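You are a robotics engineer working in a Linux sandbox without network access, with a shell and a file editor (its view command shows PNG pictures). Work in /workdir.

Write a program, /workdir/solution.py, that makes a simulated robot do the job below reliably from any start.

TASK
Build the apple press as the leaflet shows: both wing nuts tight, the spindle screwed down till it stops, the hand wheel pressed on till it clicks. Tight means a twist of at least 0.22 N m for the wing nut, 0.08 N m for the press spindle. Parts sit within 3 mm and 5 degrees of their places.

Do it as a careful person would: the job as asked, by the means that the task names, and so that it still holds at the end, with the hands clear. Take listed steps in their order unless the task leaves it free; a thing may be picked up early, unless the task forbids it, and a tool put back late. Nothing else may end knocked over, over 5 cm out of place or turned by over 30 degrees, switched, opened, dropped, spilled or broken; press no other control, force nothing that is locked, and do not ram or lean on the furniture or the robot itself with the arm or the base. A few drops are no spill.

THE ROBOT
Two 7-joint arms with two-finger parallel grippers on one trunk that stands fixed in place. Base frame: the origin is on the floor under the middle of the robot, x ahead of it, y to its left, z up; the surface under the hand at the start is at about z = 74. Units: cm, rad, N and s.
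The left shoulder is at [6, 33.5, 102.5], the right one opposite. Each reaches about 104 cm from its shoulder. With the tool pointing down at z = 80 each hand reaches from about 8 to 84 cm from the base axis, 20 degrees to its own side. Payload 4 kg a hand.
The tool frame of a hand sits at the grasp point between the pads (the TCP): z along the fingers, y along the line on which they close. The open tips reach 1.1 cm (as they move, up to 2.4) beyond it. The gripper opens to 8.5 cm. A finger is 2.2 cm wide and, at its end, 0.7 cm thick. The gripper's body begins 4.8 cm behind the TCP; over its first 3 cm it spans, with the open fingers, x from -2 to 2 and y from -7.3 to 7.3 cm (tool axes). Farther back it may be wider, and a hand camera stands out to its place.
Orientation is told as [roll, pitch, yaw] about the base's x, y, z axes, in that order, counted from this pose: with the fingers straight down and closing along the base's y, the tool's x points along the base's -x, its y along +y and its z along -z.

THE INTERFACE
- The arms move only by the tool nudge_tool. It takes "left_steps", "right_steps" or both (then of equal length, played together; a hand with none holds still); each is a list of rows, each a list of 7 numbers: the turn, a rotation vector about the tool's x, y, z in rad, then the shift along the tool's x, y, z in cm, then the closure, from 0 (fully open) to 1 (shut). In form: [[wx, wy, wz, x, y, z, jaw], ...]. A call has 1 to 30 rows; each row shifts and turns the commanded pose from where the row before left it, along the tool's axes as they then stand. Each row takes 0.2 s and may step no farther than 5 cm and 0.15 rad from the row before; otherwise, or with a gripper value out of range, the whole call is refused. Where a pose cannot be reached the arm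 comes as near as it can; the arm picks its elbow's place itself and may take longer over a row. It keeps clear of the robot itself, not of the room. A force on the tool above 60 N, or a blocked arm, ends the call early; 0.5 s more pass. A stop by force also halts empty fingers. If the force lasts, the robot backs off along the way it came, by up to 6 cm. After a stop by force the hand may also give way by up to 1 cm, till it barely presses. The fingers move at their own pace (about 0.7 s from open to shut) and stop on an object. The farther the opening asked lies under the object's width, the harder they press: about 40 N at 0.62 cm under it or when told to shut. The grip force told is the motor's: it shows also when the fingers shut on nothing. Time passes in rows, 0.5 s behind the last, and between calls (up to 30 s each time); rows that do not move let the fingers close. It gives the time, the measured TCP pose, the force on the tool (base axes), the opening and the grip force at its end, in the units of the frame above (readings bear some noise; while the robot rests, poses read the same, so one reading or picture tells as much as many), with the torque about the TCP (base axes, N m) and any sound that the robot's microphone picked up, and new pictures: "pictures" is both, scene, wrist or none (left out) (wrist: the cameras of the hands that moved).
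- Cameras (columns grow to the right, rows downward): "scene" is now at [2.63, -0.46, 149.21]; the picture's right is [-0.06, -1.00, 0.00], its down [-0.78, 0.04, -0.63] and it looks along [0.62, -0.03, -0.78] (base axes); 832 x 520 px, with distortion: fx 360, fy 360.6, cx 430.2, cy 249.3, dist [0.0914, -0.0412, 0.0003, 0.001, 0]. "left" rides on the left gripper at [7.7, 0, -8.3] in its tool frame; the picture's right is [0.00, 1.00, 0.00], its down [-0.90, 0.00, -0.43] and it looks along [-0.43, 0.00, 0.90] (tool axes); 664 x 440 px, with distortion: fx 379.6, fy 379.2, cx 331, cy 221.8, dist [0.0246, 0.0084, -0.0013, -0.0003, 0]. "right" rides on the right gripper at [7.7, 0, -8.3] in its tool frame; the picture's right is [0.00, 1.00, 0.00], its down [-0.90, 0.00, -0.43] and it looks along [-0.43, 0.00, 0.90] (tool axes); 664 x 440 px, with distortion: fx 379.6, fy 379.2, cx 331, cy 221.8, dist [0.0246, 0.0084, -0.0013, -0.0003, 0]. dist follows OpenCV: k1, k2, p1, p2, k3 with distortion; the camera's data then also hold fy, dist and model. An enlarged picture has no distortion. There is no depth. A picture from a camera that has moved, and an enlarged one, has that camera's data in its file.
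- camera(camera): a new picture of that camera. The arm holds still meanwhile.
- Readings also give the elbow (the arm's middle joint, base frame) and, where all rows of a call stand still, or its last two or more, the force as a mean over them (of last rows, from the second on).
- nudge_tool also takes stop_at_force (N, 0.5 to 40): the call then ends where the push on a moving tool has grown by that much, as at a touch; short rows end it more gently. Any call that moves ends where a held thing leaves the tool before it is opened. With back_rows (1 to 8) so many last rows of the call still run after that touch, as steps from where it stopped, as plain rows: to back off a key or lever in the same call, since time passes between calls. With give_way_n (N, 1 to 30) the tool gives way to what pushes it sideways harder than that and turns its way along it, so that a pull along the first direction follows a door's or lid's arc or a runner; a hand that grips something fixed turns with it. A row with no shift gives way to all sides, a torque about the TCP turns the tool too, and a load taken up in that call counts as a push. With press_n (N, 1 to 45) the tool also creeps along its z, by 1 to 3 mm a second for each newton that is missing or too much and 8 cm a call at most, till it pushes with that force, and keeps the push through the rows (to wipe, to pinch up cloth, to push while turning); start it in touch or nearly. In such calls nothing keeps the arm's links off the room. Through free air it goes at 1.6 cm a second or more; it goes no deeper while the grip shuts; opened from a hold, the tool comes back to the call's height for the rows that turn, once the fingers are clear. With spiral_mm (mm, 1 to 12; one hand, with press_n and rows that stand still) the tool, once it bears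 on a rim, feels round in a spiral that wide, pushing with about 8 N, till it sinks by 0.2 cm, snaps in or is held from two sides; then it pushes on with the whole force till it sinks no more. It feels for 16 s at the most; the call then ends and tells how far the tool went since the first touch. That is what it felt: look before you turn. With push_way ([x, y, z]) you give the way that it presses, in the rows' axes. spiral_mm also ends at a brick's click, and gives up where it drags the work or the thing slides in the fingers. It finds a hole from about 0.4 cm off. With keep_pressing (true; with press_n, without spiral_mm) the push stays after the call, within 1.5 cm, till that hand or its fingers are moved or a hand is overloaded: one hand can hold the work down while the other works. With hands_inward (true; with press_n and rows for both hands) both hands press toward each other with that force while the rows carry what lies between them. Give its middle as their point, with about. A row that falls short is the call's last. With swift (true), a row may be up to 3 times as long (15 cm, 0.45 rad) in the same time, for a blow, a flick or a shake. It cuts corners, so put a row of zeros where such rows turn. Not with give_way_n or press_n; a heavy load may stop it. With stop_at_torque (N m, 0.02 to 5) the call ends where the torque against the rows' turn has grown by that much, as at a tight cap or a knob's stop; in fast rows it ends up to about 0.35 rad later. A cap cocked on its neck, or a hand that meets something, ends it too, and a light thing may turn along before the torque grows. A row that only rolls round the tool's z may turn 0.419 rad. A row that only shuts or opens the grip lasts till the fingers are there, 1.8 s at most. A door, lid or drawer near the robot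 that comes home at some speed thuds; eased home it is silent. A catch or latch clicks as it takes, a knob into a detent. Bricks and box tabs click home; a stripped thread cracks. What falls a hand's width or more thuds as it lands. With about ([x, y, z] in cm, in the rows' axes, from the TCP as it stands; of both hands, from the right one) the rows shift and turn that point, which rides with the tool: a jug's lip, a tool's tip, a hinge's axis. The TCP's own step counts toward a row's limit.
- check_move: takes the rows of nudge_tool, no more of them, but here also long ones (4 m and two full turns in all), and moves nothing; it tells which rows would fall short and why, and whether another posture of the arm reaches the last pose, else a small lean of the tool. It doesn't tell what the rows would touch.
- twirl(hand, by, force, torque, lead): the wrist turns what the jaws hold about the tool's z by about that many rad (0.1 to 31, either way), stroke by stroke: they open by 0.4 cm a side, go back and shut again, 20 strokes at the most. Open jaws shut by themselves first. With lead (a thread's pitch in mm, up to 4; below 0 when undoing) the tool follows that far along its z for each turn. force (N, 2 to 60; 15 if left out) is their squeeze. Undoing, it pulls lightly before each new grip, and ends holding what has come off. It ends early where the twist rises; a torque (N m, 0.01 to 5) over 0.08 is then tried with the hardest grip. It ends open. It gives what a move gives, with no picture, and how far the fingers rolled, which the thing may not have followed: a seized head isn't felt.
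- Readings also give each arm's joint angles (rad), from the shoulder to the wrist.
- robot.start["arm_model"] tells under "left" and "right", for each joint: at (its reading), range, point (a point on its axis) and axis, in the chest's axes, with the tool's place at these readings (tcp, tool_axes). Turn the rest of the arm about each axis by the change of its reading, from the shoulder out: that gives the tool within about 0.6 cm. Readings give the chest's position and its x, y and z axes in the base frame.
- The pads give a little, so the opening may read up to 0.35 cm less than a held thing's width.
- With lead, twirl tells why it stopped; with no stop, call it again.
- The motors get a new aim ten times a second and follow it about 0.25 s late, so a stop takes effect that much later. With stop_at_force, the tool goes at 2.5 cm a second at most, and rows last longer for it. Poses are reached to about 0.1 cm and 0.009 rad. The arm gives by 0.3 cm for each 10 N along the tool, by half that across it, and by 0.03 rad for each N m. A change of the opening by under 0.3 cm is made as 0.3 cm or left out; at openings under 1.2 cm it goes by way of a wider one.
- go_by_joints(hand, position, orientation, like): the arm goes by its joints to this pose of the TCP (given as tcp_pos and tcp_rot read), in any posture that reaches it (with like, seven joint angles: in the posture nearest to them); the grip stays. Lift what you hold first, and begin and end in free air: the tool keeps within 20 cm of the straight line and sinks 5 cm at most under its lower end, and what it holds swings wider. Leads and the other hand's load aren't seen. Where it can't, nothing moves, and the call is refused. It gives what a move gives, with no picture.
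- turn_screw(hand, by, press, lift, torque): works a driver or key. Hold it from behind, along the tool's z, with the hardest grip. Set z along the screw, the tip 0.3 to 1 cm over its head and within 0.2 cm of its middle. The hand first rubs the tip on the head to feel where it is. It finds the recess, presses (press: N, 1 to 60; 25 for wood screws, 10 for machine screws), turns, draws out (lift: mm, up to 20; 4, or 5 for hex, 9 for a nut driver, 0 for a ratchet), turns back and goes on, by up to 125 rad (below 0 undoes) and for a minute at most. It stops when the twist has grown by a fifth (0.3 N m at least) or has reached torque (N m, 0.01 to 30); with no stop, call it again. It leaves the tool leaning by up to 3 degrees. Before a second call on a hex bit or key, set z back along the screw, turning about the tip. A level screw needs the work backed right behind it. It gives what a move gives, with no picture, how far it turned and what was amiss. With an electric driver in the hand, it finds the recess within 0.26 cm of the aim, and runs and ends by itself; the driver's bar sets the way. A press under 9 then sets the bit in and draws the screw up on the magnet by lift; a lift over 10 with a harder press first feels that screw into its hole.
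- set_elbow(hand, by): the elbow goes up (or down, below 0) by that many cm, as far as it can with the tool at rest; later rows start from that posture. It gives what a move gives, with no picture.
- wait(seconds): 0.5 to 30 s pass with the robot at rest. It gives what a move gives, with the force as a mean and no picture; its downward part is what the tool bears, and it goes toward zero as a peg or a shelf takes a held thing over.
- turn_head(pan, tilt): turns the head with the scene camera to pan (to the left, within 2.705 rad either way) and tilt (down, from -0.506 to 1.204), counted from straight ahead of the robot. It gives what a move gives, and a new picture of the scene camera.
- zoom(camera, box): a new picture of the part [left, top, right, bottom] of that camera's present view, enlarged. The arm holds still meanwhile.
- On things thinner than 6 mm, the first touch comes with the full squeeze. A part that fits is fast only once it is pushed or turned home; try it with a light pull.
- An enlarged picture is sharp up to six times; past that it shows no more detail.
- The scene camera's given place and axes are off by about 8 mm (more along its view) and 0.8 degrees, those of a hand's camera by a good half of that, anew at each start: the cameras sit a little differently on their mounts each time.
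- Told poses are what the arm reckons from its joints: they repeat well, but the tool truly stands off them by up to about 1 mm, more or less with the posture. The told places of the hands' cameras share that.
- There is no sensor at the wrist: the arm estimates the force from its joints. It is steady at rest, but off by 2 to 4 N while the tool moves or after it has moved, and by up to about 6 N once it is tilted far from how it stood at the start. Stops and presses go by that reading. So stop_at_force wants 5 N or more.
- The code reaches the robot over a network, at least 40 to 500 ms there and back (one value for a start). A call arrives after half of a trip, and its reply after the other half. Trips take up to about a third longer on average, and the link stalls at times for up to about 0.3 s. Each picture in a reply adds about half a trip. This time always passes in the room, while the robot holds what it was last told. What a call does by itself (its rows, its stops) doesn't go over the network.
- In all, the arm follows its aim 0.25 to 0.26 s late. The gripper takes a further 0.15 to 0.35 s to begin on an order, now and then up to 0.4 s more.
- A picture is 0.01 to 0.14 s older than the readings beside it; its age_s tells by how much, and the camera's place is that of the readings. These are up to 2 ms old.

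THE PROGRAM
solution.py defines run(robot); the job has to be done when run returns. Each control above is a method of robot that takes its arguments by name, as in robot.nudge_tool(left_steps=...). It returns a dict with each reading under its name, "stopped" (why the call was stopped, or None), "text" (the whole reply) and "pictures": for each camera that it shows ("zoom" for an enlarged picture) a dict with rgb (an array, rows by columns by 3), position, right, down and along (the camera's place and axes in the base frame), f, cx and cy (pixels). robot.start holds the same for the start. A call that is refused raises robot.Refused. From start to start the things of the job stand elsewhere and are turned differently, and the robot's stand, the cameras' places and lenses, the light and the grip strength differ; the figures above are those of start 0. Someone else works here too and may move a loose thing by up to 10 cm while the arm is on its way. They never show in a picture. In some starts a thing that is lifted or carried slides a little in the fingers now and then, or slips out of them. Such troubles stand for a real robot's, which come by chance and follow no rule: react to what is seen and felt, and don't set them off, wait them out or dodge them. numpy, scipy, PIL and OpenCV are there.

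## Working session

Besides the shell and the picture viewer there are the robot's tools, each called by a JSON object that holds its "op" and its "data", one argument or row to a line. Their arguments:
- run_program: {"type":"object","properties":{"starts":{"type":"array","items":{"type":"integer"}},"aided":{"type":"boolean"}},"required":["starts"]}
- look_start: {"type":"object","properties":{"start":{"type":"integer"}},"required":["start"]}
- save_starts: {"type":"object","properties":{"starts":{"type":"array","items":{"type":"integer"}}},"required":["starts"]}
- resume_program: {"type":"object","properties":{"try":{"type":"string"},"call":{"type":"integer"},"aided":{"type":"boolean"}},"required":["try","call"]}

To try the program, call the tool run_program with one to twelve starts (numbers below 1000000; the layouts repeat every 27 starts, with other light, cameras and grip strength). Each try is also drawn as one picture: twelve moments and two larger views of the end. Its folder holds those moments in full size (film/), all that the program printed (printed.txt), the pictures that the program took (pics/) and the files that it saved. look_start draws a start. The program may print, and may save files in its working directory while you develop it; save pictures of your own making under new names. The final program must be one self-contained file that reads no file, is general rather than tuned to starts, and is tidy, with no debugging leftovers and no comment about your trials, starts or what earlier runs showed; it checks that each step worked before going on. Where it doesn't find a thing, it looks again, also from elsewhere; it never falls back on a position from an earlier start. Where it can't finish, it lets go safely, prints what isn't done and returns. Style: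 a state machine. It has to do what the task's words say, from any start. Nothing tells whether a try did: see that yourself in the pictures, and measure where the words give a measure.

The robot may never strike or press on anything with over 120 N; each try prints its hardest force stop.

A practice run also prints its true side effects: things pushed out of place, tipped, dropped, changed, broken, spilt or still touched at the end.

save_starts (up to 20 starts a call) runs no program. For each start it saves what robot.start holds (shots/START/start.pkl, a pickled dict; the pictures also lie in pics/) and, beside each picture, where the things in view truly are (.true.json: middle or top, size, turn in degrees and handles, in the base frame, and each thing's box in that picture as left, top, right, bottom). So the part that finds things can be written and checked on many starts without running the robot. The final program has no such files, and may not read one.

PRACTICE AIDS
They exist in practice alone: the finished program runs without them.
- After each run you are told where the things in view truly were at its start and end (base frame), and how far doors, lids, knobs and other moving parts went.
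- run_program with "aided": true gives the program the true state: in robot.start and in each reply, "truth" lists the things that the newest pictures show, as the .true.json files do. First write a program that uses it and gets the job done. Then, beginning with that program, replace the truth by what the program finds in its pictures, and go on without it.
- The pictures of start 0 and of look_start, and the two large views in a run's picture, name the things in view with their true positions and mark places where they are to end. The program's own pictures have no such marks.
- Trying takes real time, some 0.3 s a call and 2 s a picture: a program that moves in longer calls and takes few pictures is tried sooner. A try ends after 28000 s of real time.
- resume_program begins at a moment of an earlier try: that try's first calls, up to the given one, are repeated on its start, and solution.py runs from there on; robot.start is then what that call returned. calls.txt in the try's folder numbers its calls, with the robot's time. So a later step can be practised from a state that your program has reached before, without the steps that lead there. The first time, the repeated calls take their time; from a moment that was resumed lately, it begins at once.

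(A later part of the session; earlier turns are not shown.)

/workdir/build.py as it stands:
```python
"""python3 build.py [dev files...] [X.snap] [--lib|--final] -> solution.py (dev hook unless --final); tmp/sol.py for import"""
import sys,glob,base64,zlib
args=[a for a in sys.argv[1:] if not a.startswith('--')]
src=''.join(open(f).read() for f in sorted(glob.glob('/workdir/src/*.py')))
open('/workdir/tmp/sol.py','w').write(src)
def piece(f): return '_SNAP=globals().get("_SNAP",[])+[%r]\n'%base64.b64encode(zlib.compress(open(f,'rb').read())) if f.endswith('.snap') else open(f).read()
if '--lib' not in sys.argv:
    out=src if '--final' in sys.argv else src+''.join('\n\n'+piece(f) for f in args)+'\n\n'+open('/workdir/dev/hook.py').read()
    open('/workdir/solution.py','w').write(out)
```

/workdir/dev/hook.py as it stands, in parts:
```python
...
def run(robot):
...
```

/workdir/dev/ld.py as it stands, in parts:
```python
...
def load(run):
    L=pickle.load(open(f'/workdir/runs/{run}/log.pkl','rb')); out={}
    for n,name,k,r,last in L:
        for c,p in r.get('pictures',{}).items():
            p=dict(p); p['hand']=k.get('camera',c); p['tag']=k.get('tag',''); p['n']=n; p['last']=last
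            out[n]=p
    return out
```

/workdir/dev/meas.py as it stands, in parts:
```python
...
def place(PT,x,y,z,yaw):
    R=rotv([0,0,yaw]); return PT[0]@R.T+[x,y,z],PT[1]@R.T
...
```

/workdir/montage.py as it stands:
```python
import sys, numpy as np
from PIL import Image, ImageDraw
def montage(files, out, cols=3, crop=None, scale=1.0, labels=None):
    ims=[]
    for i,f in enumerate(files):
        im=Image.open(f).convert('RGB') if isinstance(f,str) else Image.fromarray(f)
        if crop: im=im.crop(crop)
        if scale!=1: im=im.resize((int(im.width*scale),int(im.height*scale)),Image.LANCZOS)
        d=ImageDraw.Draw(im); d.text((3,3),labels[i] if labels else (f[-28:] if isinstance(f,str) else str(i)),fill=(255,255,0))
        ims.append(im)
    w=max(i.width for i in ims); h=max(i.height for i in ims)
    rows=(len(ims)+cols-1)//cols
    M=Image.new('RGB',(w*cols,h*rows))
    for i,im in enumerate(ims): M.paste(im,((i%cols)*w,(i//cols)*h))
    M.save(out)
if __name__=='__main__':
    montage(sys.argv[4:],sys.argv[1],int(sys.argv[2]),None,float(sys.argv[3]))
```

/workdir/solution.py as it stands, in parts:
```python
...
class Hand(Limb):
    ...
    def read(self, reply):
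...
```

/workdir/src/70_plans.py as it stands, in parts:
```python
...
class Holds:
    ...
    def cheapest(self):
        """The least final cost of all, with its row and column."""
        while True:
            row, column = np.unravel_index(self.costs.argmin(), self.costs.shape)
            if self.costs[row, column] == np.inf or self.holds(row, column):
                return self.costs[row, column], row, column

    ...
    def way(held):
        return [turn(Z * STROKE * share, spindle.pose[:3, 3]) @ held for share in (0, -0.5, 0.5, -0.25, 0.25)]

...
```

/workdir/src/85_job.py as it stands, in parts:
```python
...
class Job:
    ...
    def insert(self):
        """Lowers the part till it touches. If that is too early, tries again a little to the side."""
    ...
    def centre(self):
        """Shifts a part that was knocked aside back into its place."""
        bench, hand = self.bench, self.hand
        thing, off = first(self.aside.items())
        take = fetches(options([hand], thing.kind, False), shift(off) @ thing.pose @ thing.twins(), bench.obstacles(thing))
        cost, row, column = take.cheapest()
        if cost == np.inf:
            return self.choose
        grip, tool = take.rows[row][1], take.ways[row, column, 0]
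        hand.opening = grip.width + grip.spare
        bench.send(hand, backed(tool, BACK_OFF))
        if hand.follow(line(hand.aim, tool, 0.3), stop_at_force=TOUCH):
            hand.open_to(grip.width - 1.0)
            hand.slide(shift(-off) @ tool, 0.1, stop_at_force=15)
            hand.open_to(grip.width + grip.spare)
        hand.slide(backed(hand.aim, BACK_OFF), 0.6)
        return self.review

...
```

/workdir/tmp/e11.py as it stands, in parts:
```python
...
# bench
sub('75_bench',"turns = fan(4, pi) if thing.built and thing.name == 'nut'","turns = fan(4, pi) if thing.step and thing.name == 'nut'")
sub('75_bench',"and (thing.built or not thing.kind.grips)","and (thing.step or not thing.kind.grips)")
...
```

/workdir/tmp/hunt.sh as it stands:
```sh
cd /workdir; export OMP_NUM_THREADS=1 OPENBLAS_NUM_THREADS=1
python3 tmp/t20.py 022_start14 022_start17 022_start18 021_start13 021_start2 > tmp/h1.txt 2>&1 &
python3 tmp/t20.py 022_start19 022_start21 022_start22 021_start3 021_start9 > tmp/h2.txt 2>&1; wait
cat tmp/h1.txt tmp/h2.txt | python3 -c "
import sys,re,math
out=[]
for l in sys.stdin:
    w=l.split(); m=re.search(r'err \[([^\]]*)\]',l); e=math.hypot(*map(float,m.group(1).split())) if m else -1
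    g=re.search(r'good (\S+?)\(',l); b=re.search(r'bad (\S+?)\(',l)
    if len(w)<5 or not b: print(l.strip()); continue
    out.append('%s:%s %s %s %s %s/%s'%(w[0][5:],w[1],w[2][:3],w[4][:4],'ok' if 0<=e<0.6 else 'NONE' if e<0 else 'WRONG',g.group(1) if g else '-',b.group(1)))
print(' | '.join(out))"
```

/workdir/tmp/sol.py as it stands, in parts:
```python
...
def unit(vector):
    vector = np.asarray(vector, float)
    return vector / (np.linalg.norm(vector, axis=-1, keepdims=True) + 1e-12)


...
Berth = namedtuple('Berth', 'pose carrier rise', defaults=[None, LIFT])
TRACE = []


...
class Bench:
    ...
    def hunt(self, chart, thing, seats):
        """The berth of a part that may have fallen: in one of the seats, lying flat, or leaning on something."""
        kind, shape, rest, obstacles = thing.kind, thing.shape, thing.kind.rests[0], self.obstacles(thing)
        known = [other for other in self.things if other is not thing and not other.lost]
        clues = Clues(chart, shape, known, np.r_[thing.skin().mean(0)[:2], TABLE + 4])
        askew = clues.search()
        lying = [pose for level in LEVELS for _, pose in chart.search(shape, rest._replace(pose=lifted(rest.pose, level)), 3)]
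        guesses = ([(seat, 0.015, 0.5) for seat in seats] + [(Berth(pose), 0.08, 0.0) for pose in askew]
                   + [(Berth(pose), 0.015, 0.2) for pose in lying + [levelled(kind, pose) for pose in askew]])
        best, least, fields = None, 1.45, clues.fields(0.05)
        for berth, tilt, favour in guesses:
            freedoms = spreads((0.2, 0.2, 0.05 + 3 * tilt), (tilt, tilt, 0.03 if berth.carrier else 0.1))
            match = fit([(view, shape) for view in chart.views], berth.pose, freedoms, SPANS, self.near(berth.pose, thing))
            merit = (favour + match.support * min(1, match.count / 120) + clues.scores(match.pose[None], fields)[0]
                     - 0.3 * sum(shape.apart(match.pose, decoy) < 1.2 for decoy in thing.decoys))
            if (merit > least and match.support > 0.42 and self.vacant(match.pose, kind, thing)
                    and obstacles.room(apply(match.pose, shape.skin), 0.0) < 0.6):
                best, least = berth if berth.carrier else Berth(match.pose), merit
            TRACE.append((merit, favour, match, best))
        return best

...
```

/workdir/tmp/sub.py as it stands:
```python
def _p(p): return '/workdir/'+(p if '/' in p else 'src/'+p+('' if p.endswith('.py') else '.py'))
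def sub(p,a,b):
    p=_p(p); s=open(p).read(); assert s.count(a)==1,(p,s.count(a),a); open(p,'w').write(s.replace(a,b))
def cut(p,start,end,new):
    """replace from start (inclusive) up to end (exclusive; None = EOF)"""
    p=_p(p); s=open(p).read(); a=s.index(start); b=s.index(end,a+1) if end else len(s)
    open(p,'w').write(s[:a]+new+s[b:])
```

```bash
cd /workdir && cat src/30_vision.py
```

```text
# --------------------------------------------------------------------------------- vision

SKY = np.array([0.0, 0.0, 900.0])


def sample(image, pixels):
    """The image's values at pixels, an array of rows and columns of (u, v)."""
    return cv2.remap(image, np.ascontiguousarray(pixels, np.float32), None, cv2.INTER_LINEAR,
                     borderMode=cv2.BORDER_REPLICATE)


def soften(image, sigma):
    return cv2.GaussianBlur(image, (0, 0), sigma)


def grain(image, known=None):
    """How edges run in an image: cos and sin of twice the normal's angle, near 0 off edges."""
    du, dv = (cv2.Sobel(image, cv2.CV_32F, *order, scale=1 / 8) for order in ((1, 0), (0, 1)))
    uu, vv, uv = (du * du).sum(2), (dv * dv).sum(2), (du * dv).sum(2)
    power = uu + vv
    noise = 5 * np.median(power if known is None else power[known]) + 1.0
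    return (np.dstack([uu - vv, 2 * uv]) / (power + noise)[..., None]).astype(np.float32)


def doubled(normals):
    u, v = normals[..., 0], normals[..., 1]
    return np.stack([u * u - v * v, 2 * u * v], -1)


def tints(image, ground):
    """Maps, from 0 to 1, of how much each pixel looks like each material, beside the table's colour."""
    red, green, blue = np.moveaxis(np.log((image + 6) / (ground + 6)), -1, 0)

    def ramp(value, low, high):
        return np.clip((value - low) / (high - low), 0, 1).astype(np.float32)

    return {'light': ramp(green, -2.0, 2.0),
            'red': ramp(red - green, 0.15, 0.45) * ramp(blue - green, 0.05, 0.3),
            'pale': ramp(blue - red, 0.15, 0.5),
            'cool': ramp(blue - green, 0.1, 0.24),
            'wood': ramp(green - red, 0.08, 0.22) * ramp(green, 0.2, 0.5) * ramp(blue - green, 0.45, 0.25),
            'brass': ramp(green - blue + 1.3 * (green - red), 0.15, 0.42)}


class View:
    """A picture, with the pose of its camera and the solids of the hand that are in its way."""

    def __init__(self, picture, correction, blinds=(), ground=None):
        axes = np.array([picture[key] for key in ('right', 'down', 'along')], float).T
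        self.pose = frame(Rotation.from_matrix(axes).as_matrix(), picture['position']) @ correction
        self.eye = self.pose[:3, 3]
        self.focal = np.array([picture['f'], picture.get('fy', picture['f'])], float)
        self.centre = np.array([picture['cx'], picture['cy']], float)
        self.lens = picture.get('dist', (0, 0, 0, 0, 0))
        self.image = soften(picture['rgb'].astype(np.float32), 0.8)
        self.size = np.array(self.image.shape[1::-1])
        self.blinds = list(blinds)
        self.ground = np.median(self.image[::4, ::4], (0, 1)) if ground is None else ground
        self.grain = grain(self.image)

    def project(self, points):
        local = (points - self.eye) @ self.pose[:3, :3]
        depth = np.maximum(local[..., 2], 1e-3)
        u, v = np.clip(local[..., 0] / depth, -3, 3), np.clip(local[..., 1] / depth, -3, 3)
        k1, k2, p1, p2, _ = self.lens
        r2 = np.minimum(u * u + v * v, 1.8)
        bulge = 1 + r2 * (k1 + k2 * r2)
        return self.centre + self.focal * np.stack([u * bulge + 2 * p1 * u * v + p2 * (r2 + 2 * u * u),
                                                    v * bulge + 2 * p2 * u * v + p1 * (r2 + 2 * v * v)], -1)

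    def scale(self, point):
        """Pixels to a cm at a point."""
        return self.focal[0] / max(np.linalg.norm(point - self.eye), 1.0)

    def shows(self, points, solids=()):
        pixels = self.project(points)
        mask = ((pixels > 4) & (pixels < self.size - 5)).all(1)
        mask[mask] = ~hidden([*self.blinds, *solids], points[mask], self.eye)
        return mask

    def cover(self, solids, values=itertools.repeat(1.0)):
        """A map of the pixels that the solids cover, each painted with its value, the higher ones last."""
        mask = np.zeros(self.image.shape[:2], np.float32)
        for solid, value in sorted(zip(solids, values), key=lambda pair: pair[0].pose[2, 3]):
            corners = np.rint(self.project(solid.surface(1.0))).astype(np.int32)
            cv2.fillConvexPoly(mask, cv2.convexHull(corners), float(value))
        return mask

    def outline(self, shape, pose, others):
        """The points of a shape's edges that are in sight, and the edges' normals in the picture."""
        edges = moved(shape.outline(apply(inverse(pose), self.eye)), pose)
        length_seen = np.linalg.norm(np.cross(edges[:, 3:], unit(edges[:, :3] - self.eye)), axis=1)
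        edges = edges[np.diff(np.floor(np.cumsum(length_seen ** 1.5)), prepend=0) > 0]
        edges = edges[self.shows(edges[:, :3], [*shape.placed(pose), *others])]
        along = unit(self.project(edges[:, :3] + 0.01 * edges[:, 3:]) - self.project(edges[:, :3]))
        return edges[:, :3], np.c_[-along[:, 1], along[:, 0]]

    def nearest_edges(self, pixels, normals, span):
        """How far along their normals the pixels lie from edges, and how clear these are."""
        steps = np.arange(-ceil(span) - 1, ceil(span) + 1.1, 0.5)
        across = pixels[:, None] + steps[:, None] * normals[:, None]
        along = np.c_[normals[:, 1], -normals[:, 0]][:, None]
        profile = sum(sample(self.image, across + k * along) for k in (-2, -1, 0, 1, 2)) / 5
        slope = np.linalg.norm(profile[:, 2:] - profile[:, :-2], axis=2)
        before, here, after, steps = slope[:, :-2], slope[:, 1:-1], slope[:, 2:], steps[2:-2]
        lined_up = (sample(self.grain, across[:, 2:-2]) * doubled(normals)[:, None]).sum(2)
        clear = ((here >= after) & (here > before)) * np.clip(2 * lined_up - 0.4, 0, 1)
        best = np.arange(len(pixels)), (clear * here ** 0.3 * np.exp(-(steps / span) ** 2)).argmax(1)
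        bend = np.minimum(before[best] - 2 * here[best] + after[best], -1e-6)
        return steps[best[1]] + np.clip(0.25 * (before[best] - after[best]) / bend, -0.5, 0.5), clear[best]


def motions(points, pose, freedoms):
    """How the points move with each freedom, a twist about the pose's origin."""
    return freedoms[:, None, :3] + np.cross(freedoms[:, None, 3:], points - pose[:3, 3])


def scan(sightings, pose, freedoms, counts, blur, others=(), reach=1.0, tinted=False):
    """Yields amounts of the freedoms, best match first, from a grid with counts steps to either side."""
    cells = np.array(list(itertools.product(*[np.arange(-count, count + 1) for count in counts])))
    grid = reach * cells / np.maximum(counts, 1)
    scores = -0.01 * (grid ** 2).sum(1)

    def spread(view, points):
        return view.project(points + np.tensordot(grid, motions(points, pose, freedoms), 1))

    for view, shape in sightings:
        points, normals = view.outline(shape, pose, others)
        if len(points) < 5:
            continue
        every = ceil(len(points) / 250)
        sigma = max(0.6, blur * view.scale(points.mean(0)))
        field = soften(view.grain, sigma) * sqrt(1 + sigma * sigma / 2)
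        scores += (sample(field, spread(view, points[::every])) * doubled(normals[::every])).sum(2).mean(1)
        for tint, weight, marks in shape.marks if tinted else ():
            marks = apply(pose, marks)
            marks = marks[view.shows(marks, [*shape.placed(pose), *others])]
            if len(marks):
                scores += weight * sample(tints(view.image, view.ground)[tint], spread(view, marks)).mean(1)
    while scores.max() > -np.inf:
        best = scores.argmax()
        yield grid[best]
        scores[np.abs(cells - cells[best]).max(1) <= 1] = -np.inf


Match = namedtuple('Match', 'pose support count oddness')


def fit(sightings, pose, freedoms, spans, others=(), start=0.0):
    """Draws a pose onto the edges found within spans of it; a freedom's length is its spread."""
    amounts, agree = np.zeros(len(freedoms)) + start, np.zeros(0)
    for span in spans:
        guess = displace(pose, amounts @ freedoms)
        slopes, misses, weights = [], [], []
        for view, shape in sightings:
            points, normals = view.outline(shape, guess, others)
            if len(points) < 5:
                continue
            pixels, scale = view.project(points), view.scale(points.mean(0))
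            offsets, clear = view.nearest_edges(pixels, normals, max(1.5, span * scale))
            spread = max(0.5, 0.35 * span * scale)
            nudged = view.project(points + 0.01 * motions(points, guess, freedoms))
            slopes.append(((nudged - pixels) * normals).sum(2).T / (0.01 * spread))
            misses.append(offsets / spread)
            weights.append(clear)
        if not slopes:
            return Match(pose, 0.0, 0, 0.0)
        slopes, misses, weights = np.vstack(slopes), np.concatenate(misses), np.concatenate(weights)
        step = np.zeros(len(freedoms))
        for _ in range(6):
            trust = 0.3 * weights / (1 + (misses - slopes @ step) ** 2)
            step = np.linalg.solve(slopes.T * trust @ slopes + np.eye(len(step)),
                                   slopes.T * trust @ misses - amounts)
        amounts += step
        agree = weights * (np.abs(misses - slopes @ step) < 2)
    return Match(displace(pose, amounts @ freedoms), float(agree.mean()), len(agree), float(amounts @ amounts))


def locate(sightings, pose, freedoms, others=()):
    """The best match within some three spreads of a pose."""
    travel = 3 * np.linalg.norm(motions(apply(pose, sightings[0][1].skin), pose, freedoms), axis=2).max(1)
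    step = 0.1
    while np.prod(2 * np.floor(travel / step) + 1) > 6000:
        step *= 1.15
    starts = scan(sightings, pose, freedoms, np.floor(travel / step), 0.5 * step, others, reach=3.0)
    matches = [fit(sightings, pose, freedoms, (1.2 * step, 0.12, 0.08, 0.05, 0.04), others, start)
               for start in itertools.islice(starts, 5)]
    return max(matches, key=lambda match: match.support - 0.005 * match.oddness)


class Chart:
    """Pictures laid out as maps of a stretch of the table, level by level, to search in."""

    def __init__(self, views, low, high, cell):
        self.views, self.low, self.cell = views, np.array(low, float), cell
        xs, ys = (np.arange(low[k], high[k] + cell, cell) for k in (0, 1))
        self.grid = np.stack(np.meshgrid(xs, ys), -1)
        self.levels = {}

    def level(self, z):
        if z not in self.levels:
            points = np.dstack([self.grid, np.full(self.grid.shape[:2], z)])
            maps, total = {}, np.full(self.grid.shape[:2], 0.05, np.float32)
            for view in self.views:
                coarse = points[::4, ::4]
                shown = view.shows(coarse.reshape(-1, 3)).reshape(coarse.shape[:2]).astype(np.uint8)
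                shown = cv2.resize(cv2.erode(shown, None), total.shape[::-1]) > 0
                if shown.sum() < 100:
                    continue
                sigma = max(0.3, 0.35 * self.cell * view.scale(points[shown].mean(0)))
                image = sample(soften(view.image, sigma), view.project(points))
                weight = (shown * unit(view.eye - points)[..., 2] ** 4).astype(np.float32)
                cosine, sine = cv2.split(soften(grain(image, shown), 0.7))
                for name, values in {'cos': cosine, 'sin': sine, **tints(image, view.ground)}.items():
                    maps[name] = maps.get(name, 0) + weight * values
                total += weight
            self.levels[z] = {name: values / total for name, values in maps.items()}
        return self.levels[z]

    @staticmethod
    def terms(shape, pose):
        """The maps, cells and weights whose sum tells how well the shape fits at a place."""
        edges = moved(shape.outline(apply(inverse(pose), SKY)), pose)
        edges = edges[(np.abs(edges[:, 5]) < 0.9) & ~hidden(shape.placed(pose), edges[:, :3], SKY)]
        edges = edges[::ceil(len(edges) / 160)]
        weights = -doubled(unit(edges[:, 3:5])) / len(edges)
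        terms = [('cos', edges[:, :3], weights[:, 0]), ('sin', edges[:, :3], weights[:, 1])]
        return terms + [(tint, apply(pose, spots), np.full(len(spots), weight / len(spots)))
                        for tint, weight, spots in shape.marks]

    def search(self, shape, rest, count):
        """The best few poses of a shape that rests in this way."""
        rows, columns = self.grid.shape[:2]
        best, best_yaw = np.full((rows, columns), -9.0, np.float32), np.zeros((rows, columns))
        for yaw in rest.yaws:
            score = np.zeros((rows, columns), np.float32)
            for name, points, weights in self.terms(shape, turn(Z * yaw) @ rest.pose):
                cells = np.rint(points[:, :2] / self.cell).astype(int)
                for (u, v), z, weight in zip(cells.tolist(), points[:, 2].tolist(), weights.tolist()):
                    values = self.level(round(z * 2) / 2).get(name)
                    if values is not None and abs(u) < columns and abs(v) < rows:
                        score[max(-v, 0):rows - max(v, 0), max(-u, 0):columns - max(u, 0)] += \
                            weight * values[max(v, 0):rows + min(v, 0), max(u, 0):columns + min(u, 0)]
            best_yaw[score > best] = yaw
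            best = np.maximum(best, score)
        found = []
        for _ in range(count):
            v, u = np.unravel_index(best.argmax(), best.shape)
            found.append((float(best[v, u]), flat(*self.grid[v, u], 0, best_yaw[v, u]) @ rest.pose))
            cv2.circle(best, (int(u), int(v)), round(1.5 / self.cell), -9.0, -1)
        return found


class Clues:
    """The colour and the edges in a chart's pictures that the known things do not account for."""
    LOOKS = unit(np.random.default_rng(1).normal(size=(300, 3)))
    ROOM = (150, 300, 60)

    def __init__(self, chart, shape, things, near):
        self.chart, self.shape, self.near, self.random = chart, shape, near, np.random.default_rng(0)
        self.spots, self.middle = self.random.choice(shape.skin, 48), shape.middle
        self.outlines = np.array([self.outline(40 * look) for look in self.LOOKS])
        solids = [solid for thing in things for solid in thing.solids()]
        alike = [thing.shape.tint == shape.tint or not thing.kind.grips for thing in things for _ in thing.solids()]
        self.maps, self.taken = [], self.voxels(solids)
        for view in chart.views:
            maps = tints(view.image, view.ground)
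            alien = maps['cool'] if shape.tint in ('wood', 'brass') else 1 - maps['cool']
            tint = maps[shape.tint] * np.minimum(2 - 2 * alien, 1)
            strange = view.grain * cv2.dilate(1 - alien, None, iterations=2)[..., None]
            for thing in things:
                for pixel in view.project(view.outline(thing.shape, thing.pose, solids)[0]):
                    cv2.circle(strange, np.rint(pixel).astype(int).tolist(), 3, (0, 0), -1)
            colour = tint * (1 - cv2.dilate(view.cover(solids, alike), None, iterations=4))
            colour -= (1 - tint) * (0.4 + 0.6 * alien) * (1 - 0.7 * view.cover(solids))
            self.maps.append(np.dstack([colour, strange]) * (1 - view.cover(view.blinds))[..., None])

    def cells(self, points):
        return np.clip(np.rint(2 * (points - (*self.chart.low, TABLE))).astype(int), 0, np.array(self.ROOM) - 1)

    def voxels(self, solids):
        """Which cells of half a cm lie well inside the solids."""
        taken = np.zeros(self.ROOM, bool)
        for solid in solids:
            reach = np.abs(solid.pose[:3, :3]) @ solid.half
            low, high = (self.cells(solid.pose[:3, 3] + side * reach) for side in (-1, 1))
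            cells = np.mgrid[tuple(map(slice, low, high + 1))].reshape(3, -1)
            taken[tuple(cells)] |= solid.distances(cells.T / 2 + (*self.chart.low, TABLE)) < -0.2
        return taken

    def outline(self, eye):
        edges = self.shape.outline(eye)
        weights = np.linalg.norm(np.cross(edges[:, 3:], unit(eye)), axis=1) ** 2
        weights *= 1.001 - hidden(self.shape.solids, edges[:, :3], eye)
        return edges[np.searchsorted(np.cumsum(weights), (np.arange(48) + 0.5) * weights.sum() / 48)]

    def fields(self, blur):
        fields = []
        for view, values in zip(self.chart.views, self.maps):
            sigma = max(0.6, blur * view.focal[0] / (view.eye[2] - TABLE))
            values = soften(values, sigma) * np.float32([1, *[sqrt(1 + sigma * sigma / 2)] * 2])
            fields.append((view, np.pad(values[1:-1, 1:-1], ((1, 1), (1, 1), (0, 0)))))
        return fields

    def scores(self, poses, fields):
        """How much of the colour and of the edges each pose would account for, less what of it is buried."""
        rotations, positions = poses[:, :3, :3].transpose(0, 2, 1), poses[:, None, :3, 3]
        spots, total, sight = self.spots @ rotations + positions, 0.0, 1.0
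        for view, field in fields:
            edges = self.outlines[(((view.eye - positions) @ poses[:, :3, :3])[:, 0] @ self.LOOKS.T).argmax(1)]
            points = edges[..., :3] @ rotations + positions
            pixels = view.project(points)
            along = unit(view.project(points + 0.1 * edges[..., 3:] @ rotations) - pixels)
            total += sample(field, view.project(spots))[..., 0].mean(1)
            total -= 2 * (sample(field, pixels)[..., 1:] * doubled(along)).sum(2).mean(1)
            sight += ((pixels > 0) & (pixels < view.size)).all(2).mean(1)
        buried = self.taken[tuple(np.moveaxis(self.cells(spots), -1, 0))].mean(1)
        nearness = np.exp(-((spots.mean(1) - self.near)[:, :2] ** 2).sum(1) / 12 ** 2)
        return total / sight - 2 * np.maximum(buried - 0.1, 0) + 0.4 * nearness

    def above_table(self, rotations, middles):
        poses = np.tile(np.eye(4), (len(middles), 1, 1))
        poses[:, :3, :3], poses[:, :3, 3] = rotations, middles - rotations @ self.middle
        poses[:, 2, 3] = np.maximum(poses[:, 2, 3], TABLE - (rotations[:, 2] @ self.shape.skin.T).min(1))
        return poses

    def seeds(self, count):
        """Poses turned at random, round a point and at the places which show the shape's colour."""
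        grid = self.chart.grid[::2, ::2]
        places = np.vstack([np.dstack([grid, np.full(grid.shape[:2], TABLE + z)]) for z in np.arange(0.7, 14, 1.3)])
        heat = sum(np.maximum(sample(field, view.project(places))[..., 0], -0.3) for view, field in self.fields(0.15))
        hot = places.reshape(-1, 3)[np.argsort(-heat.ravel())[:1500]]
        points = np.r_[self.random.choice(hot, count), self.near + self.random.normal(size=(count, 3)) * 3.5]
        rotations = Rotation.random(2 * count, random_state=self.random).as_matrix()
        offsets = self.middle - self.random.choice(self.shape.skin, 2 * count)
        return self.above_table(rotations, points + (rotations @ offsets[..., None])[..., 0])

    def search(self):
        """The best few poses, bred from the seeds in smaller and smaller steps."""
        size, poses = np.ptp(self.shape.skin, axis=0).max(), self.seeds(10000)
        scores = self.scores(poses, self.fields(0.3))
        for count, step in ((300, 1.0), (150, 0.6), (70, 0.35), (30, 0.2), (12, 0.12)):
            poses, fields = poses[np.argsort(-scores)], self.fields(0.3 * step)
            cells = np.c_[(poses[:, :3, :3] @ self.middle + poses[:, :3, 3]) / 2, 2 * poses[:, :3, 2]].round()
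            poses = poses[np.sort(np.unique(cells, axis=0, return_index=True)[1])[:count]]
            for _ in range(5):
                brood = np.repeat(poses, 20, 0)
                steps = step * self.random.normal(size=(len(brood), 6)) * (self.random.random((len(brood), 6)) < 0.6)
                steps[::20] = 0
                brood = self.above_table(Rotation.from_rotvec(steps[:, 3:] * 3 / size).as_matrix() @ brood[:, :3, :3],
                                         brood[:, :3, :3] @ self.middle + brood[:, :3, 3] + steps[:, :3])
                rivals = self.scores(brood, fields).reshape(-1, 20)
                poses, scores = brood[20 * np.arange(len(poses)) + rivals.argmax(1)], rivals.max(1)
        return poses
```

```bash
cd /workdir && bash tmp/hunt.sh
```

```text
14:46 cup rest ok 2.67/2.05 | 14:106 sta aske ok 1.97/1.62 | 14:164 sta SEAT ok 2.05/1.49 | 14:204 sta aske ok 1.70/1.41 | 14:244 sta rest ok 2.95/1.84 | 14:342 sta rest ok 1.87/1.27 | 17:45 cup rest ok 3.02/2.55 | 17:245 pan rest ok 3.62/3.45 | 17:303 sta SEAT ok 2.07/1.54 | 17:510 sta SEAT ok 1.94/1.58 | 18:46 cup rest ok 3.17/2.30 | 18:87 pan rest ok 3.75/3.55 | 18:128 sta SEAT ok 2.07/1.58 | 18:166 sta SEAT ok 1.94/1.51 | 18:312 sta aske ok 1.57/1.24 | 18:353 sta aske ok 1.66/1.37 | 13:223 sta aske ok 1.77/1.48 | 2:41 cup aske ok 2.17/1.82 | 19:103 sta rest ok 2.30/1.61 | 19:163 sta rest ok 2.81/1.89 | 19:322 sta rest ok 2.78/1.81 | 19:386 sta rest ok 2.21/1.36 | 19:428 sta rest ok 2.99/1.55 | 21:45 cup rest ok 2.99/2.17 | 21:87 pan rest ok 3.65/3.49 | 21:185 sta SEAT ok 2.10/1.87 | 21:298 sta SEAT ok 2.13/1.61 | 22:46 cup rest ok 2.79/2.00 | 22:87 pan rest ok 3.43/3.27 | 22:126 sta aske ok 2.07/1.56 | 22:211 sta aske ok 1.93/1.23 | 22:330 sta rest ok 2.96/1.82 | 22:408 sta aske ok 2.17/1.54
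```

```bash
cd /workdir && python3 - <<'E'
import sys; sys.path.insert(0,'tmp')
from sub import *
sub('75_bench',"TRACE = []\n","")
sub('75_bench',"            TRACE.append((merit, favour, match, best))\n","")
E
cat tmp/t20.py | head -30; for s in 203 205; do ls runs/024_start$s/dbg/*.snap | xargs -n1 basename | tail -12 | tr '\n' ' '; echo; tail -5 runs/024_start$s/log.txt | cut -c1-200; done; ls runs/023_start100/dbg/*choose.snap | xargs -n1 basename | tail -8 | tr '\n' ' '; ls runs/023_start100/dbg/*finish.snap; ls runs/023_start100
```

```text
"""all searches after drops of the given runs, against truth"""
import sys; sys.path.insert(0,'/workdir/dev')
from rv import *
import re
NAME={'stave':'stave','cup':'cup','pan':'pan','hoop':'hoop','plate':'plate','beam':'beam','nut':'nut','spindle':'spindle','wheel':'wheel'}
for a in sys.argv[1:]:
  name,*only=a.split(':'); R=Run(name); ns=[int(os.path.basename(f)[:4]) for f in R.snaps]
  drops=[int(l[1:].split()[0]) for l in open(R.d+'/log.txt') if 'TROUBLE in carry' in l]
  for n0 in [int(x) for x in only] or drops:
    fs=[f for f in R.snaps if 'search' in f and n0<=int(os.path.basename(f)[:4])<n0+4]
    if not fs: continue
    n=int(os.path.basename(fs[0])[:4]); j=R.job(n,'search'); n1=min(m for m in ns if m>n); V=[R.view(k) for k in sorted(R.pics) if n<k<=n1]
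    th=j.thing; b=j.bench; x,y=th.skin().mean(0)[:2]; ch=Chart(V,(x-22,y-22),(x+22,y+22),0.2); sol.TRACE.clear(); t=time.time()
    T=[q for k in sorted(R.pics) if n<k<=n1 for q in R.call(k)[2].get('truth',[]) if th.name in q['name'] and not (th.name=='pan' and 'juice pan' not in q['name'])]
    T=[q for q in T if all(np.linalg.norm(q['centre']-centre(o,o.pose))>0.9 for o in b.named(th.name) if o is not th)]
    be=b.hunt(ch,th,j.seats(th)); tr=sorted(sol.TRACE,key=lambda e:-e[0])
    err=lambda P:min([np.linalg.norm(q['centre']-centre(th,P)) for q in T] or [99])
    good=[e for e in tr if err(e[2].pose)<1]; bad=[e for e in tr if err(e[2].pose)>=1]; s='None'
    if be:
        th.settle(*be); q=min(T,key=lambda q:np.linalg.norm(q['centre']-centre(th,th.pose))) if T else None
        s='%s %s tilt %.0f'%('SEAT' if be.carrier else 'askew' if th.fallen else 'rest',centre(th,th.pose).round(1),np.degrees(acos(min(1,th.pose[2,2]))))+(' err %s t%d'%((q['centre']-centre(th,th.pose)).round(2),q['tilt']) if q else '')
    f=lambda L:' '.join('%.2f(%.1f s%.2f)'%(e[0],e[1],e[2].support) for e in L[:1])
    print(name[4:],n0,th.name,len(V),s,'| good',f(good),'| bad',f(bad),'d%.0f'%min([hypot(*(q['centre'][:2]-np.array([x,y]))) for q in T] or [99]),'' if good or not T else 'T %s %d'%(T[-1]['centre'],T[-1]['tilt']),'%.0fs'%(time.time()-t),flush=True)
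0450_release.snap 0452_inspect.snap 0455_approach.snap 0455_choose.snap 0461_grasp.snap 0466_carry.snap 0469_align.snap 0471_insert.snap 0472_release.snap 0474_inspect.snap 0477_choose.snap 0477_reach_nut.snap 
    if name.startswith('reach'): extra=(s.hand.side,'lean',_lean(s.hand.aim))
                                        ^^^^^^^^^^^
AttributeError: 'NoneType' object has no attribute 'side'

[477 904] cpu 129.894
0515_recover.snap 0516_search.snap 0526_approach.snap 0526_choose.snap 0529_grasp.snap 0534_carry.snap 0537_align.snap 0539_insert.snap 0552_release.snap 0554_inspect.snap 0557_choose.snap 0557_reach_nut.snap 
    if name.startswith('reach'): extra=(s.hand.side,'lean',_lean(s.hand.aim))
                                        ^^^^^^^^^^^
AttributeError: 'NoneType' object has no attribute 'side'

[557 1170] cpu 204.214
0348_choose.snap 0505_choose.snap 0526_choose.snap 0663_choose.snap 0684_choose.snap 0894_choose.snap 0915_choose.snap 0921_choose.snap runs/023_start100/dbg/0921_finish.snap
calls.txt
dbg
film
film.png
log.txt
pics
printed.txt
rec.pkl
solution.py
```

```bash
cd /workdir && for s in 203 205; do grep -E "PLAN|DROP|SKIP|hunt" runs/024_start$s/log.txt | tail -9 | cut -c1-150; echo; done; cat > tmp/x_review.py <<'E'
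def _resume(job):
    job.state=job.review; job.run()
_STOP=lambda s,name: name=='choose'
E
```

```text
[372 672] ## DROP beam [61.546 -3.22  94.746] gap 2.370
[384 695]    hunt beam [ 67.781 -11.056  75.335] tilt 131 
[393 720]    hunt beam [ 67.754 -10.87   75.056] tilt 0 
[393 720] == PLAN 14 beam [ 67.754 -10.87   74.   ] left w 3.4 cost 1.1 lean 40 40 
[415 774] == PLAN 15 nut [44.92   7.133 74.75 ] left w 4.0 cost 3.8 lean 32 58 
[426 794] ## DROP nut [55.77   6.561 87.503] gap 2.990
[435 808]    hunt nut [55.799  5.69  75.954] tilt 86 truth steel juice cup [0.001 4.41  1.046] tilt 0 
[435 808] == PLAN 15 nut [ 82.643 -11.715  74.75 ] right w 3.3 cost 7.7 lean 28 28 STAGE
[455 862] == PLAN 15 nut [ 51.813 -11.903  74.812] left w 4.0 cost 2.8 lean 28 62 

[440 900] == PLAN 13 plate [81.364 58.847 74.   ] left w 2.8 cost 0.4 lean 22 22 
[460 952] == PLAN 14 beam [ 48.544 -12.35   74.   ] left w 3.4 cost 0.7 lean 15 15 
[471 974] ## DROP beam [ 67.715  15.036 102.671] gap 2.370
[481 992]    hunt beam [47.128  3.617 75.039] tilt 0 truth cross beam [-0.028  0.083 -0.039] tilt 180 
[481 992] == PLAN 14 beam [47.128  3.617 74.   ] left w 3.4 cost 0.9 lean 15 15 
[501 1043] == PLAN 15 nut [55.76  -1.248 74.75 ] left w 4.0 cost 6.5 lean 8 8 STAGE
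[515 1083] ## DROP nut [54.777 -0.944 82.712] gap 2.970
[526 1100]    hunt nut [50.231 -0.476 74.718] tilt 116 truth steel juice cup [ 5.469 15.476  2.282] tilt 0 
[526 1100] == PLAN 15 nut [51.207 -0.697 74.75 ] right w 4.0 cost 1.8 lean 24 66 
```

```bash
cd /workdir && python3 build.py runs/024_start203/dbg/0393_choose.snap tmp/x_review.py
```

```text
(no output)
```

{"op": "resume_program", "data": {
  "try": "024_start203",
  "call": 393,
  "aided": true
}}

```text
start 203: the program ran to its end; ended at 805 s after 42 calls; force stops 0; side effects: none; picture: runs/025_start203/film.png
truly, at the start (base frame, cm): steel juice cup middle [78.0, -32.3, 75.8], turned 85.0 degrees; juice pan middle [66.5, -16.0, 75.3], turned -90.0 degrees; basket stave middle [48.7, 46.7, 79.1], turned -80.0 degrees; basket stave middle [49.4, 42.7, 79.1], turned -80.0 degrees; basket stave middle [50.1, 38.8, 79.1], turned -80.0 degrees; basket stave middle [50.8, 34.8, 79.1], turned -80.0 degrees; basket stave middle [51.5, 30.9, 79.1], turned -80.0 degrees; basket stave middle [53.6, 47.5, 79.1], turned -80.0 degrees; basket stave middle [54.3, 43.6, 79.1], turned -80.0 degrees; basket stave middle [55.0, 39.7, 79.1], turned -80.0 degrees; basket stave middle [55.7, 35.7, 79.1], turned -80.0 degrees; basket stave middle [56.4, 31.8, 79.1], turned -80.0 degrees; basket hoop middle [73.2, 33.2, 74.9], turned 42.0 degrees; pressing plate middle [67.6, 54.0, 78.3], turned 17.0 degrees; cross beam middle [51.0, -17.4, 75.0], turned -91.0 degrees; wing nut middle [83.4, -12.4, 74.7], turned 49.0 degrees
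truly, at the end (base frame, cm):
```

```bash
cd /workdir && cut -c1-220 runs/025_start203/log.txt; cat tmp/m.py
```

```text
[393 0] resume, off 0.101
[393 0] >> review
[398 730]    match base sup 0.63 n 874 d [-0.132  0.232 -0.027] deg [0. 0. 0.]
[398 730]    match cup sup 0.79 n 208 d [0.045 0.038 0.   ] deg [0. 0. 0.]
[398 730]    match hoop sup 0.95 n 482 d [0.466 0.104 0.   ] deg [0. 0. 0.]
[398 730]    match plate sup 0.70 n 285 d [ 0.171 -0.18   0.   ] deg [0. 0. 0.]
[398 730] >> centre
[406 749] >> review
[410 754]    match base sup 0.61 n 877 d [-0.003  0.02  -0.023] deg [ 0.  0. -0.]
[410 754]    match cup sup 0.80 n 209 d [0.054 0.033 0.   ] deg [0. 0. 0.]
[410 754]    match hoop sup 0.94 n 482 d [ 0.326 -0.088  0.   ] deg [0. 0. 0.]
[410 754]    match plate sup 0.69 n 285 d [ 0.172 -0.17   0.   ] deg [0. 0. 0.]
[410 754] >> centre
[418 772] >> review
[422 776]    match base sup 0.57 n 871 d [-0.005 -0.032 -0.041] deg [ 0.  0. -0.]
[422 776]    match cup sup 0.90 n 170 d [0.033 0.014 0.   ] deg [0. 0. 0.]
[422 776]    match hoop sup 0.94 n 482 d [ 0.245 -0.076  0.   ] deg [0. 0. 0.]
[422 776]    match plate sup 0.71 n 287 d [ 0.179 -0.173  0.   ] deg [0. 0. 0.]
[422 776] >> centre
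[424 785]    swing left drift 0.41 -> 0.01 True
[431 798] >> review
[435 805]    match base sup 0.64 n 872 d [ 0.013  0.034 -0.023] deg [0.  0.  0.1]
[435 805]    match cup sup 0.80 n 209 d [0.058 0.035 0.   ] deg [0. 0. 0.]
[435 805]    match hoop sup 0.95 n 484 d [ 0.149 -0.13   0.   ] deg [0. 0. 0.]
[435 805]    match plate sup 0.68 n 285 d [ 0.18  -0.169  0.   ] deg [0. 0. 0.]
[435 805] dev stop
[435 805] cpu 12.862
"""m.py run:n[,n..] ...  -> montage of dbg overlays"""
import sys,cv2,glob; sys.path.insert(0,'/workdir')
from montage import montage
import os
ims=[]; args=sys.argv[1:]; cols=3; sc=0.7
for a in args:
    if a.startswith('-c'): cols=int(a[2:]); continue
    if a.startswith('-s'): sc=float(a[2:]); continue
    r,ns=a.split(':'); d=glob.glob('/workdir/runs/%s'%r)[0]
    for n in ns.split(','):
        f=sorted(glob.glob(d+'/dbg/*.jpg')); g=[x for x in f if int(os.path.basename(x)[:4])<=int(n)][-1]; ims.append(cv2.imread(g)[...,::-1].copy())
if os.path.exists('/workdir/tmp/a.png'): os.remove('/workdir/tmp/a.png')
montage(ims,'/workdir/tmp/a.png',cols,None,sc)
```

```bash
cd /workdir && python3 - <<'E'
import sys; sys.path.insert(0,'tmp')
from sub import *
sub('85_job',"""        cost, row, column = take.cheapest()
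        if cost == np.inf:
            return self.choose
""","""        take.costs -= 10 * np.abs(take.ways[:, :, 0, :3, 1] @ unit(off))
        cost, row, column = take.cheapest()
        if cost == np.inf:
            return self.choose
""")
sub('85_job','''"""Shifts a part that was knocked aside back into its place."""''','''"""Shifts a part that was knocked aside back into its place, with the fingers closing along that way."""''')
E
python3 - <<'E'
import sys; sys.path.insert(0,'/workdir/dev')
import pickle, numpy as np
st,rec=pickle.load(open('/workdir/runs/025_start203/rec.pkl','rb'))
for i,(n,k,r) in enumerate(rec[5:14]):
    h='left' if 'left_steps' in k else 'right'
    print(394+5+i,n,len(k.get(h+'_steps',[])),r.get(h+'_tcp_pos'),r.get(h+'_tcp_rot'),r.get(h+'_contact_force'),r.get(h+'_finger_gap'))
E
python3 build.py runs/024_start203/dbg/0393_choose.snap tmp/x_review.py
```

```text
399 nudge_tool 9 [58.95, 51.39, 111.37] [0.005, 0.452, -2.838] [1.8, 0.1, 0.8] 3.07
400 nudge_tool 14 [64.06, 5.68, 97.65] [-0.007, 0.697, 2.881] [0.2, 1.5, -0.8] 3.07
401 nudge_tool 3 [64.01, 5.58, 92.73] [-0.003, 0.696, 2.88] [0.4, 0.8, 1.4] 3.07
402 nudge_tool 11 [65.92, 5.11, 90.44] [-0.003, 0.696, 2.882] [-1.2, -0.3, 0.7] 3.07
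403 nudge_tool 2 [65.92, 5.15, 90.39] [0.009, 0.698, 2.89] [-1.3, -0.8, 0.8] 1.72
404 nudge_tool 5 [65.46, 5.0, 90.45] [0.002, 0.698, 2.883] [0.7, 0.4, -0.7] 1.72
405 nudge_tool 2 [65.45, 5.03, 90.43] [0.002, 0.698, 2.883] [0.2, 0.5, -1.1] 3.17
406 nudge_tool 5 [63.62, 5.54, 92.69] [0.002, 0.698, 2.885] [1.1, 0.3, -2.3] 3.17
407 nudge_tool 6 [55.24, 1.44, 105.83] [-0.489, 0.647, 2.833] [-0.8, 2.0, -0.8] 8.53
```

{"op": "resume_program", "data": {
  "try": "024_start203",
  "call": 393,
  "aided": true
}}

```text
start 203: the program ran to its end; ended at 758 s after 17 calls; force stops 0; side effects: none; picture: runs/026_start203/film.png
truly, at the start (base frame, cm): steel juice cup middle [78.0, -32.3, 75.8], turned 85.0 degrees; juice pan middle [66.5, -16.0, 75.3], turned -90.0 degrees; basket stave middle [48.7, 46.7, 79.1], turned -80.0 degrees; basket stave middle [49.4, 42.7, 79.1], turned -80.0 degrees; basket stave middle [50.1, 38.8, 79.1], turned -80.0 degrees; basket stave middle [50.8, 34.8, 79.1], turned -80.0 degrees; basket stave middle [51.5, 30.9, 79.1], turned -80.0 degrees; basket stave middle [53.6, 47.5, 79.1], turned -80.0 degrees; basket stave middle [54.3, 43.6, 79.1], turned -80.0 degrees; basket stave middle [55.0, 39.7, 79.1], turned -80.0 degrees; basket stave middle [55.7, 35.7, 79.1], turned -80.0 degrees; basket stave middle [56.4, 31.8, 79.1], turned -80.0 degrees; basket hoop middle [73.2, 33.2, 74.9], turned 42.0 degrees; pressing plate middle [67.6, 54.0, 78.3], turned 17.0 degrees; cross beam middle [51.0, -17.4, 75.0], turned -91.0 degrees; wing nut middle [83.4, -12.4, 74.7], turned 49.0 degrees
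truly, at the end (base frame, cm):
```

```bash
cd /workdir && cut -c1-220 runs/026_start203/log.txt; python3 tmp/m.py -c2 -s1 026_start203:397,398,409,410
```

```text
[393 0] resume, off 0.091
[393 0] >> review
[398 730]    match base sup 0.60 n 873 d [-0.125  0.225 -0.038] deg [ 0.  0. -0.]
[398 730]    match cup sup 0.78 n 209 d [0.037 0.056 0.   ] deg [0. 0. 0.]
[398 730]    match hoop sup 0.95 n 482 d [0.466 0.117 0.   ] deg [0. 0. 0.]
[398 730]    match plate sup 0.69 n 284 d [ 0.168 -0.183  0.   ] deg [0. 0. 0.]
[398 730] >> centre
[406 751] >> review
[410 758]    match base sup 0.59 n 880 d [-0.019  0.021 -0.006] deg [0. 0. 0.]
[410 758]    match cup sup 0.78 n 208 d [0.04  0.032 0.   ] deg [0. 0. 0.]
[410 758]    match hoop sup 0.96 n 483 d [0.21  0.129 0.   ] deg [0. 0. 0.]
[410 758]    match plate sup 0.70 n 286 d [ 0.17  -0.168  0.   ] deg [0. 0. 0.]
[410 758] dev stop
[410 758] cpu 5.950
```

View /workdir/tmp/a.png

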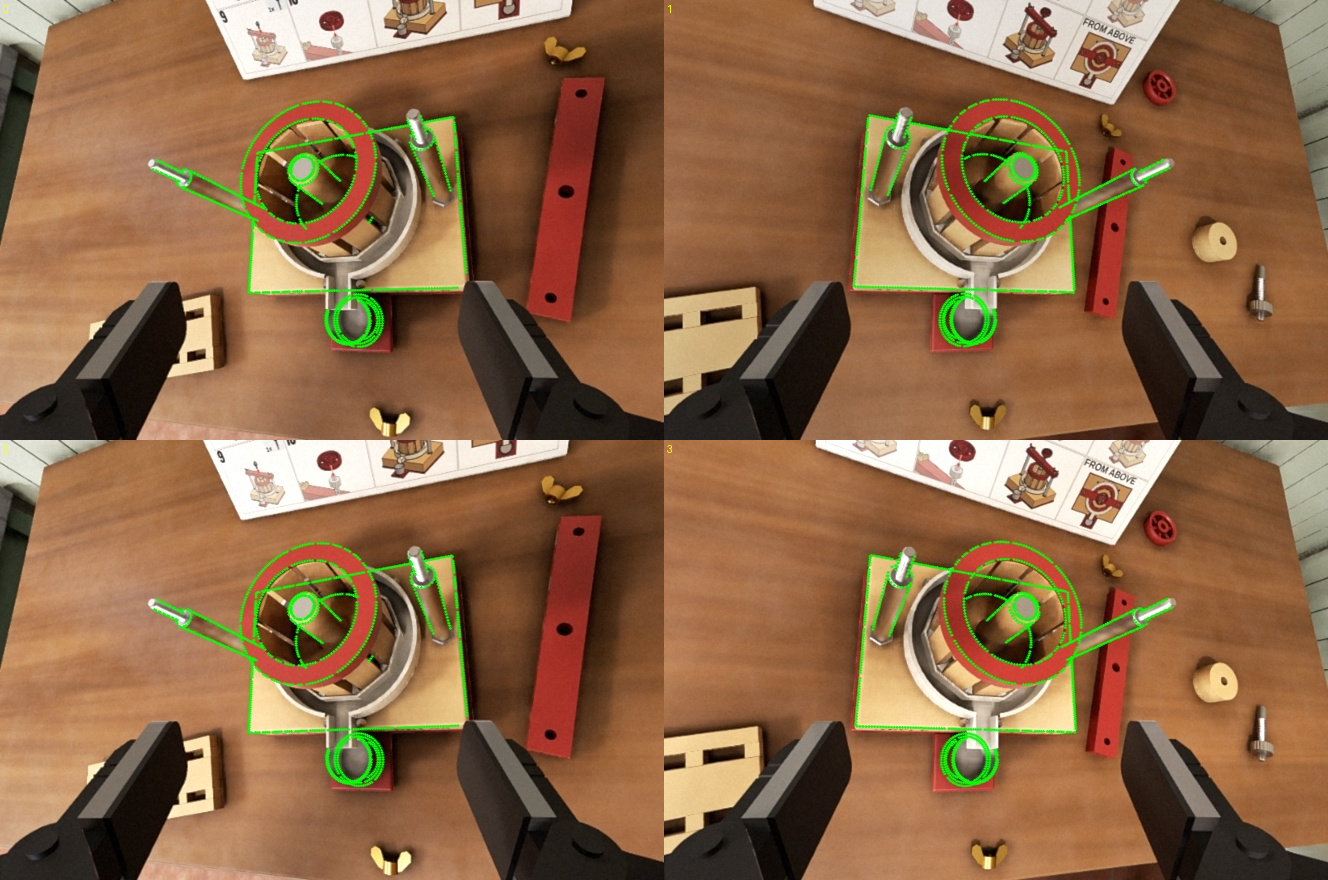

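```bash
cd /workdir; sed -n '1,3p;400,404p' runs/023_start100/calls.txt | cut -c1-300; cat runs/023_start100/printed.txt | head; ls runs/023_start100/pics | head -5; python3 build.py --final; awk 'length>120{print FILENAME": "FNR": "length}' src/*.py; python3 -m pyflakes solution.py 2>&1 | head; python3 - <<'E'
import ast,re,collections
s=open('/workdir/solution.py').read(); t=ast.parse(s)
names=collections.Counter(re.findall(r'[A-Za-z_]\w*',s))
defs=set()
for n in ast.walk(t):
    if isinstance(n,(ast.FunctionDef,ast.ClassDef)): defs.add(n.name)
    if isinstance(n,ast.Name) and isinstance(n.ctx,ast.Store): defs.add(n.id)
    if isinstance(n,ast.Attribute) and isinstance(n.ctx,ast.Store): defs.add(n.attr)
    if isinstance(n,ast.arg): defs.add(n.arg)
    if isinstance(n,ast.alias): defs.add(n.asname or n.name)
print([d for d in defs if names[d]<2])
loads={n.attr for n in ast.walk(t) if isinstance(n,ast.Attribute) and isinstance(n.ctx,ast.Load)}
print({n.attr for n in ast.walk(t) if isinstance(n,ast.Attribute) and isinstance(n.ctx,ast.Store)}-loads)
E
```

```text
1 0.9 s nudge_tool
2 2.3 s nudge_tool
3 9.6 s go_by_joints
400 791.8 s nudge_tool
401 793.7 s nudge_tool
402 794.9 s nudge_tool
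403 800.6 s nudge_tool
404 801.8 s nudge_tool
The apple press is built.
000_left.json
000_left.png
000_right.json
000_right.png
000_scene.json
src/20_shapes.py: 132: 122
src/40_arm.py: 35: 121
src/60_parts.py: 127: 122
src/60_parts.py: 130: 122
src/70_plans.py: 69: 124
src/75_bench.py: 61: 132
src/75_bench.py: 97: 130
src/75_bench.py: 99: 121
src/75_bench.py: 181: 126
src/75_bench.py: 187: 123
src/85_job.py: 118: 128
src/85_job.py: 282: 128
src/85_job.py: 388: 123
src/85_job.py: 460: 129
src/85_job.py: 535: 131
python3.13: No module named pyflakes
['squeeze']
{'squeeze', 'force', 'doubt'}
```

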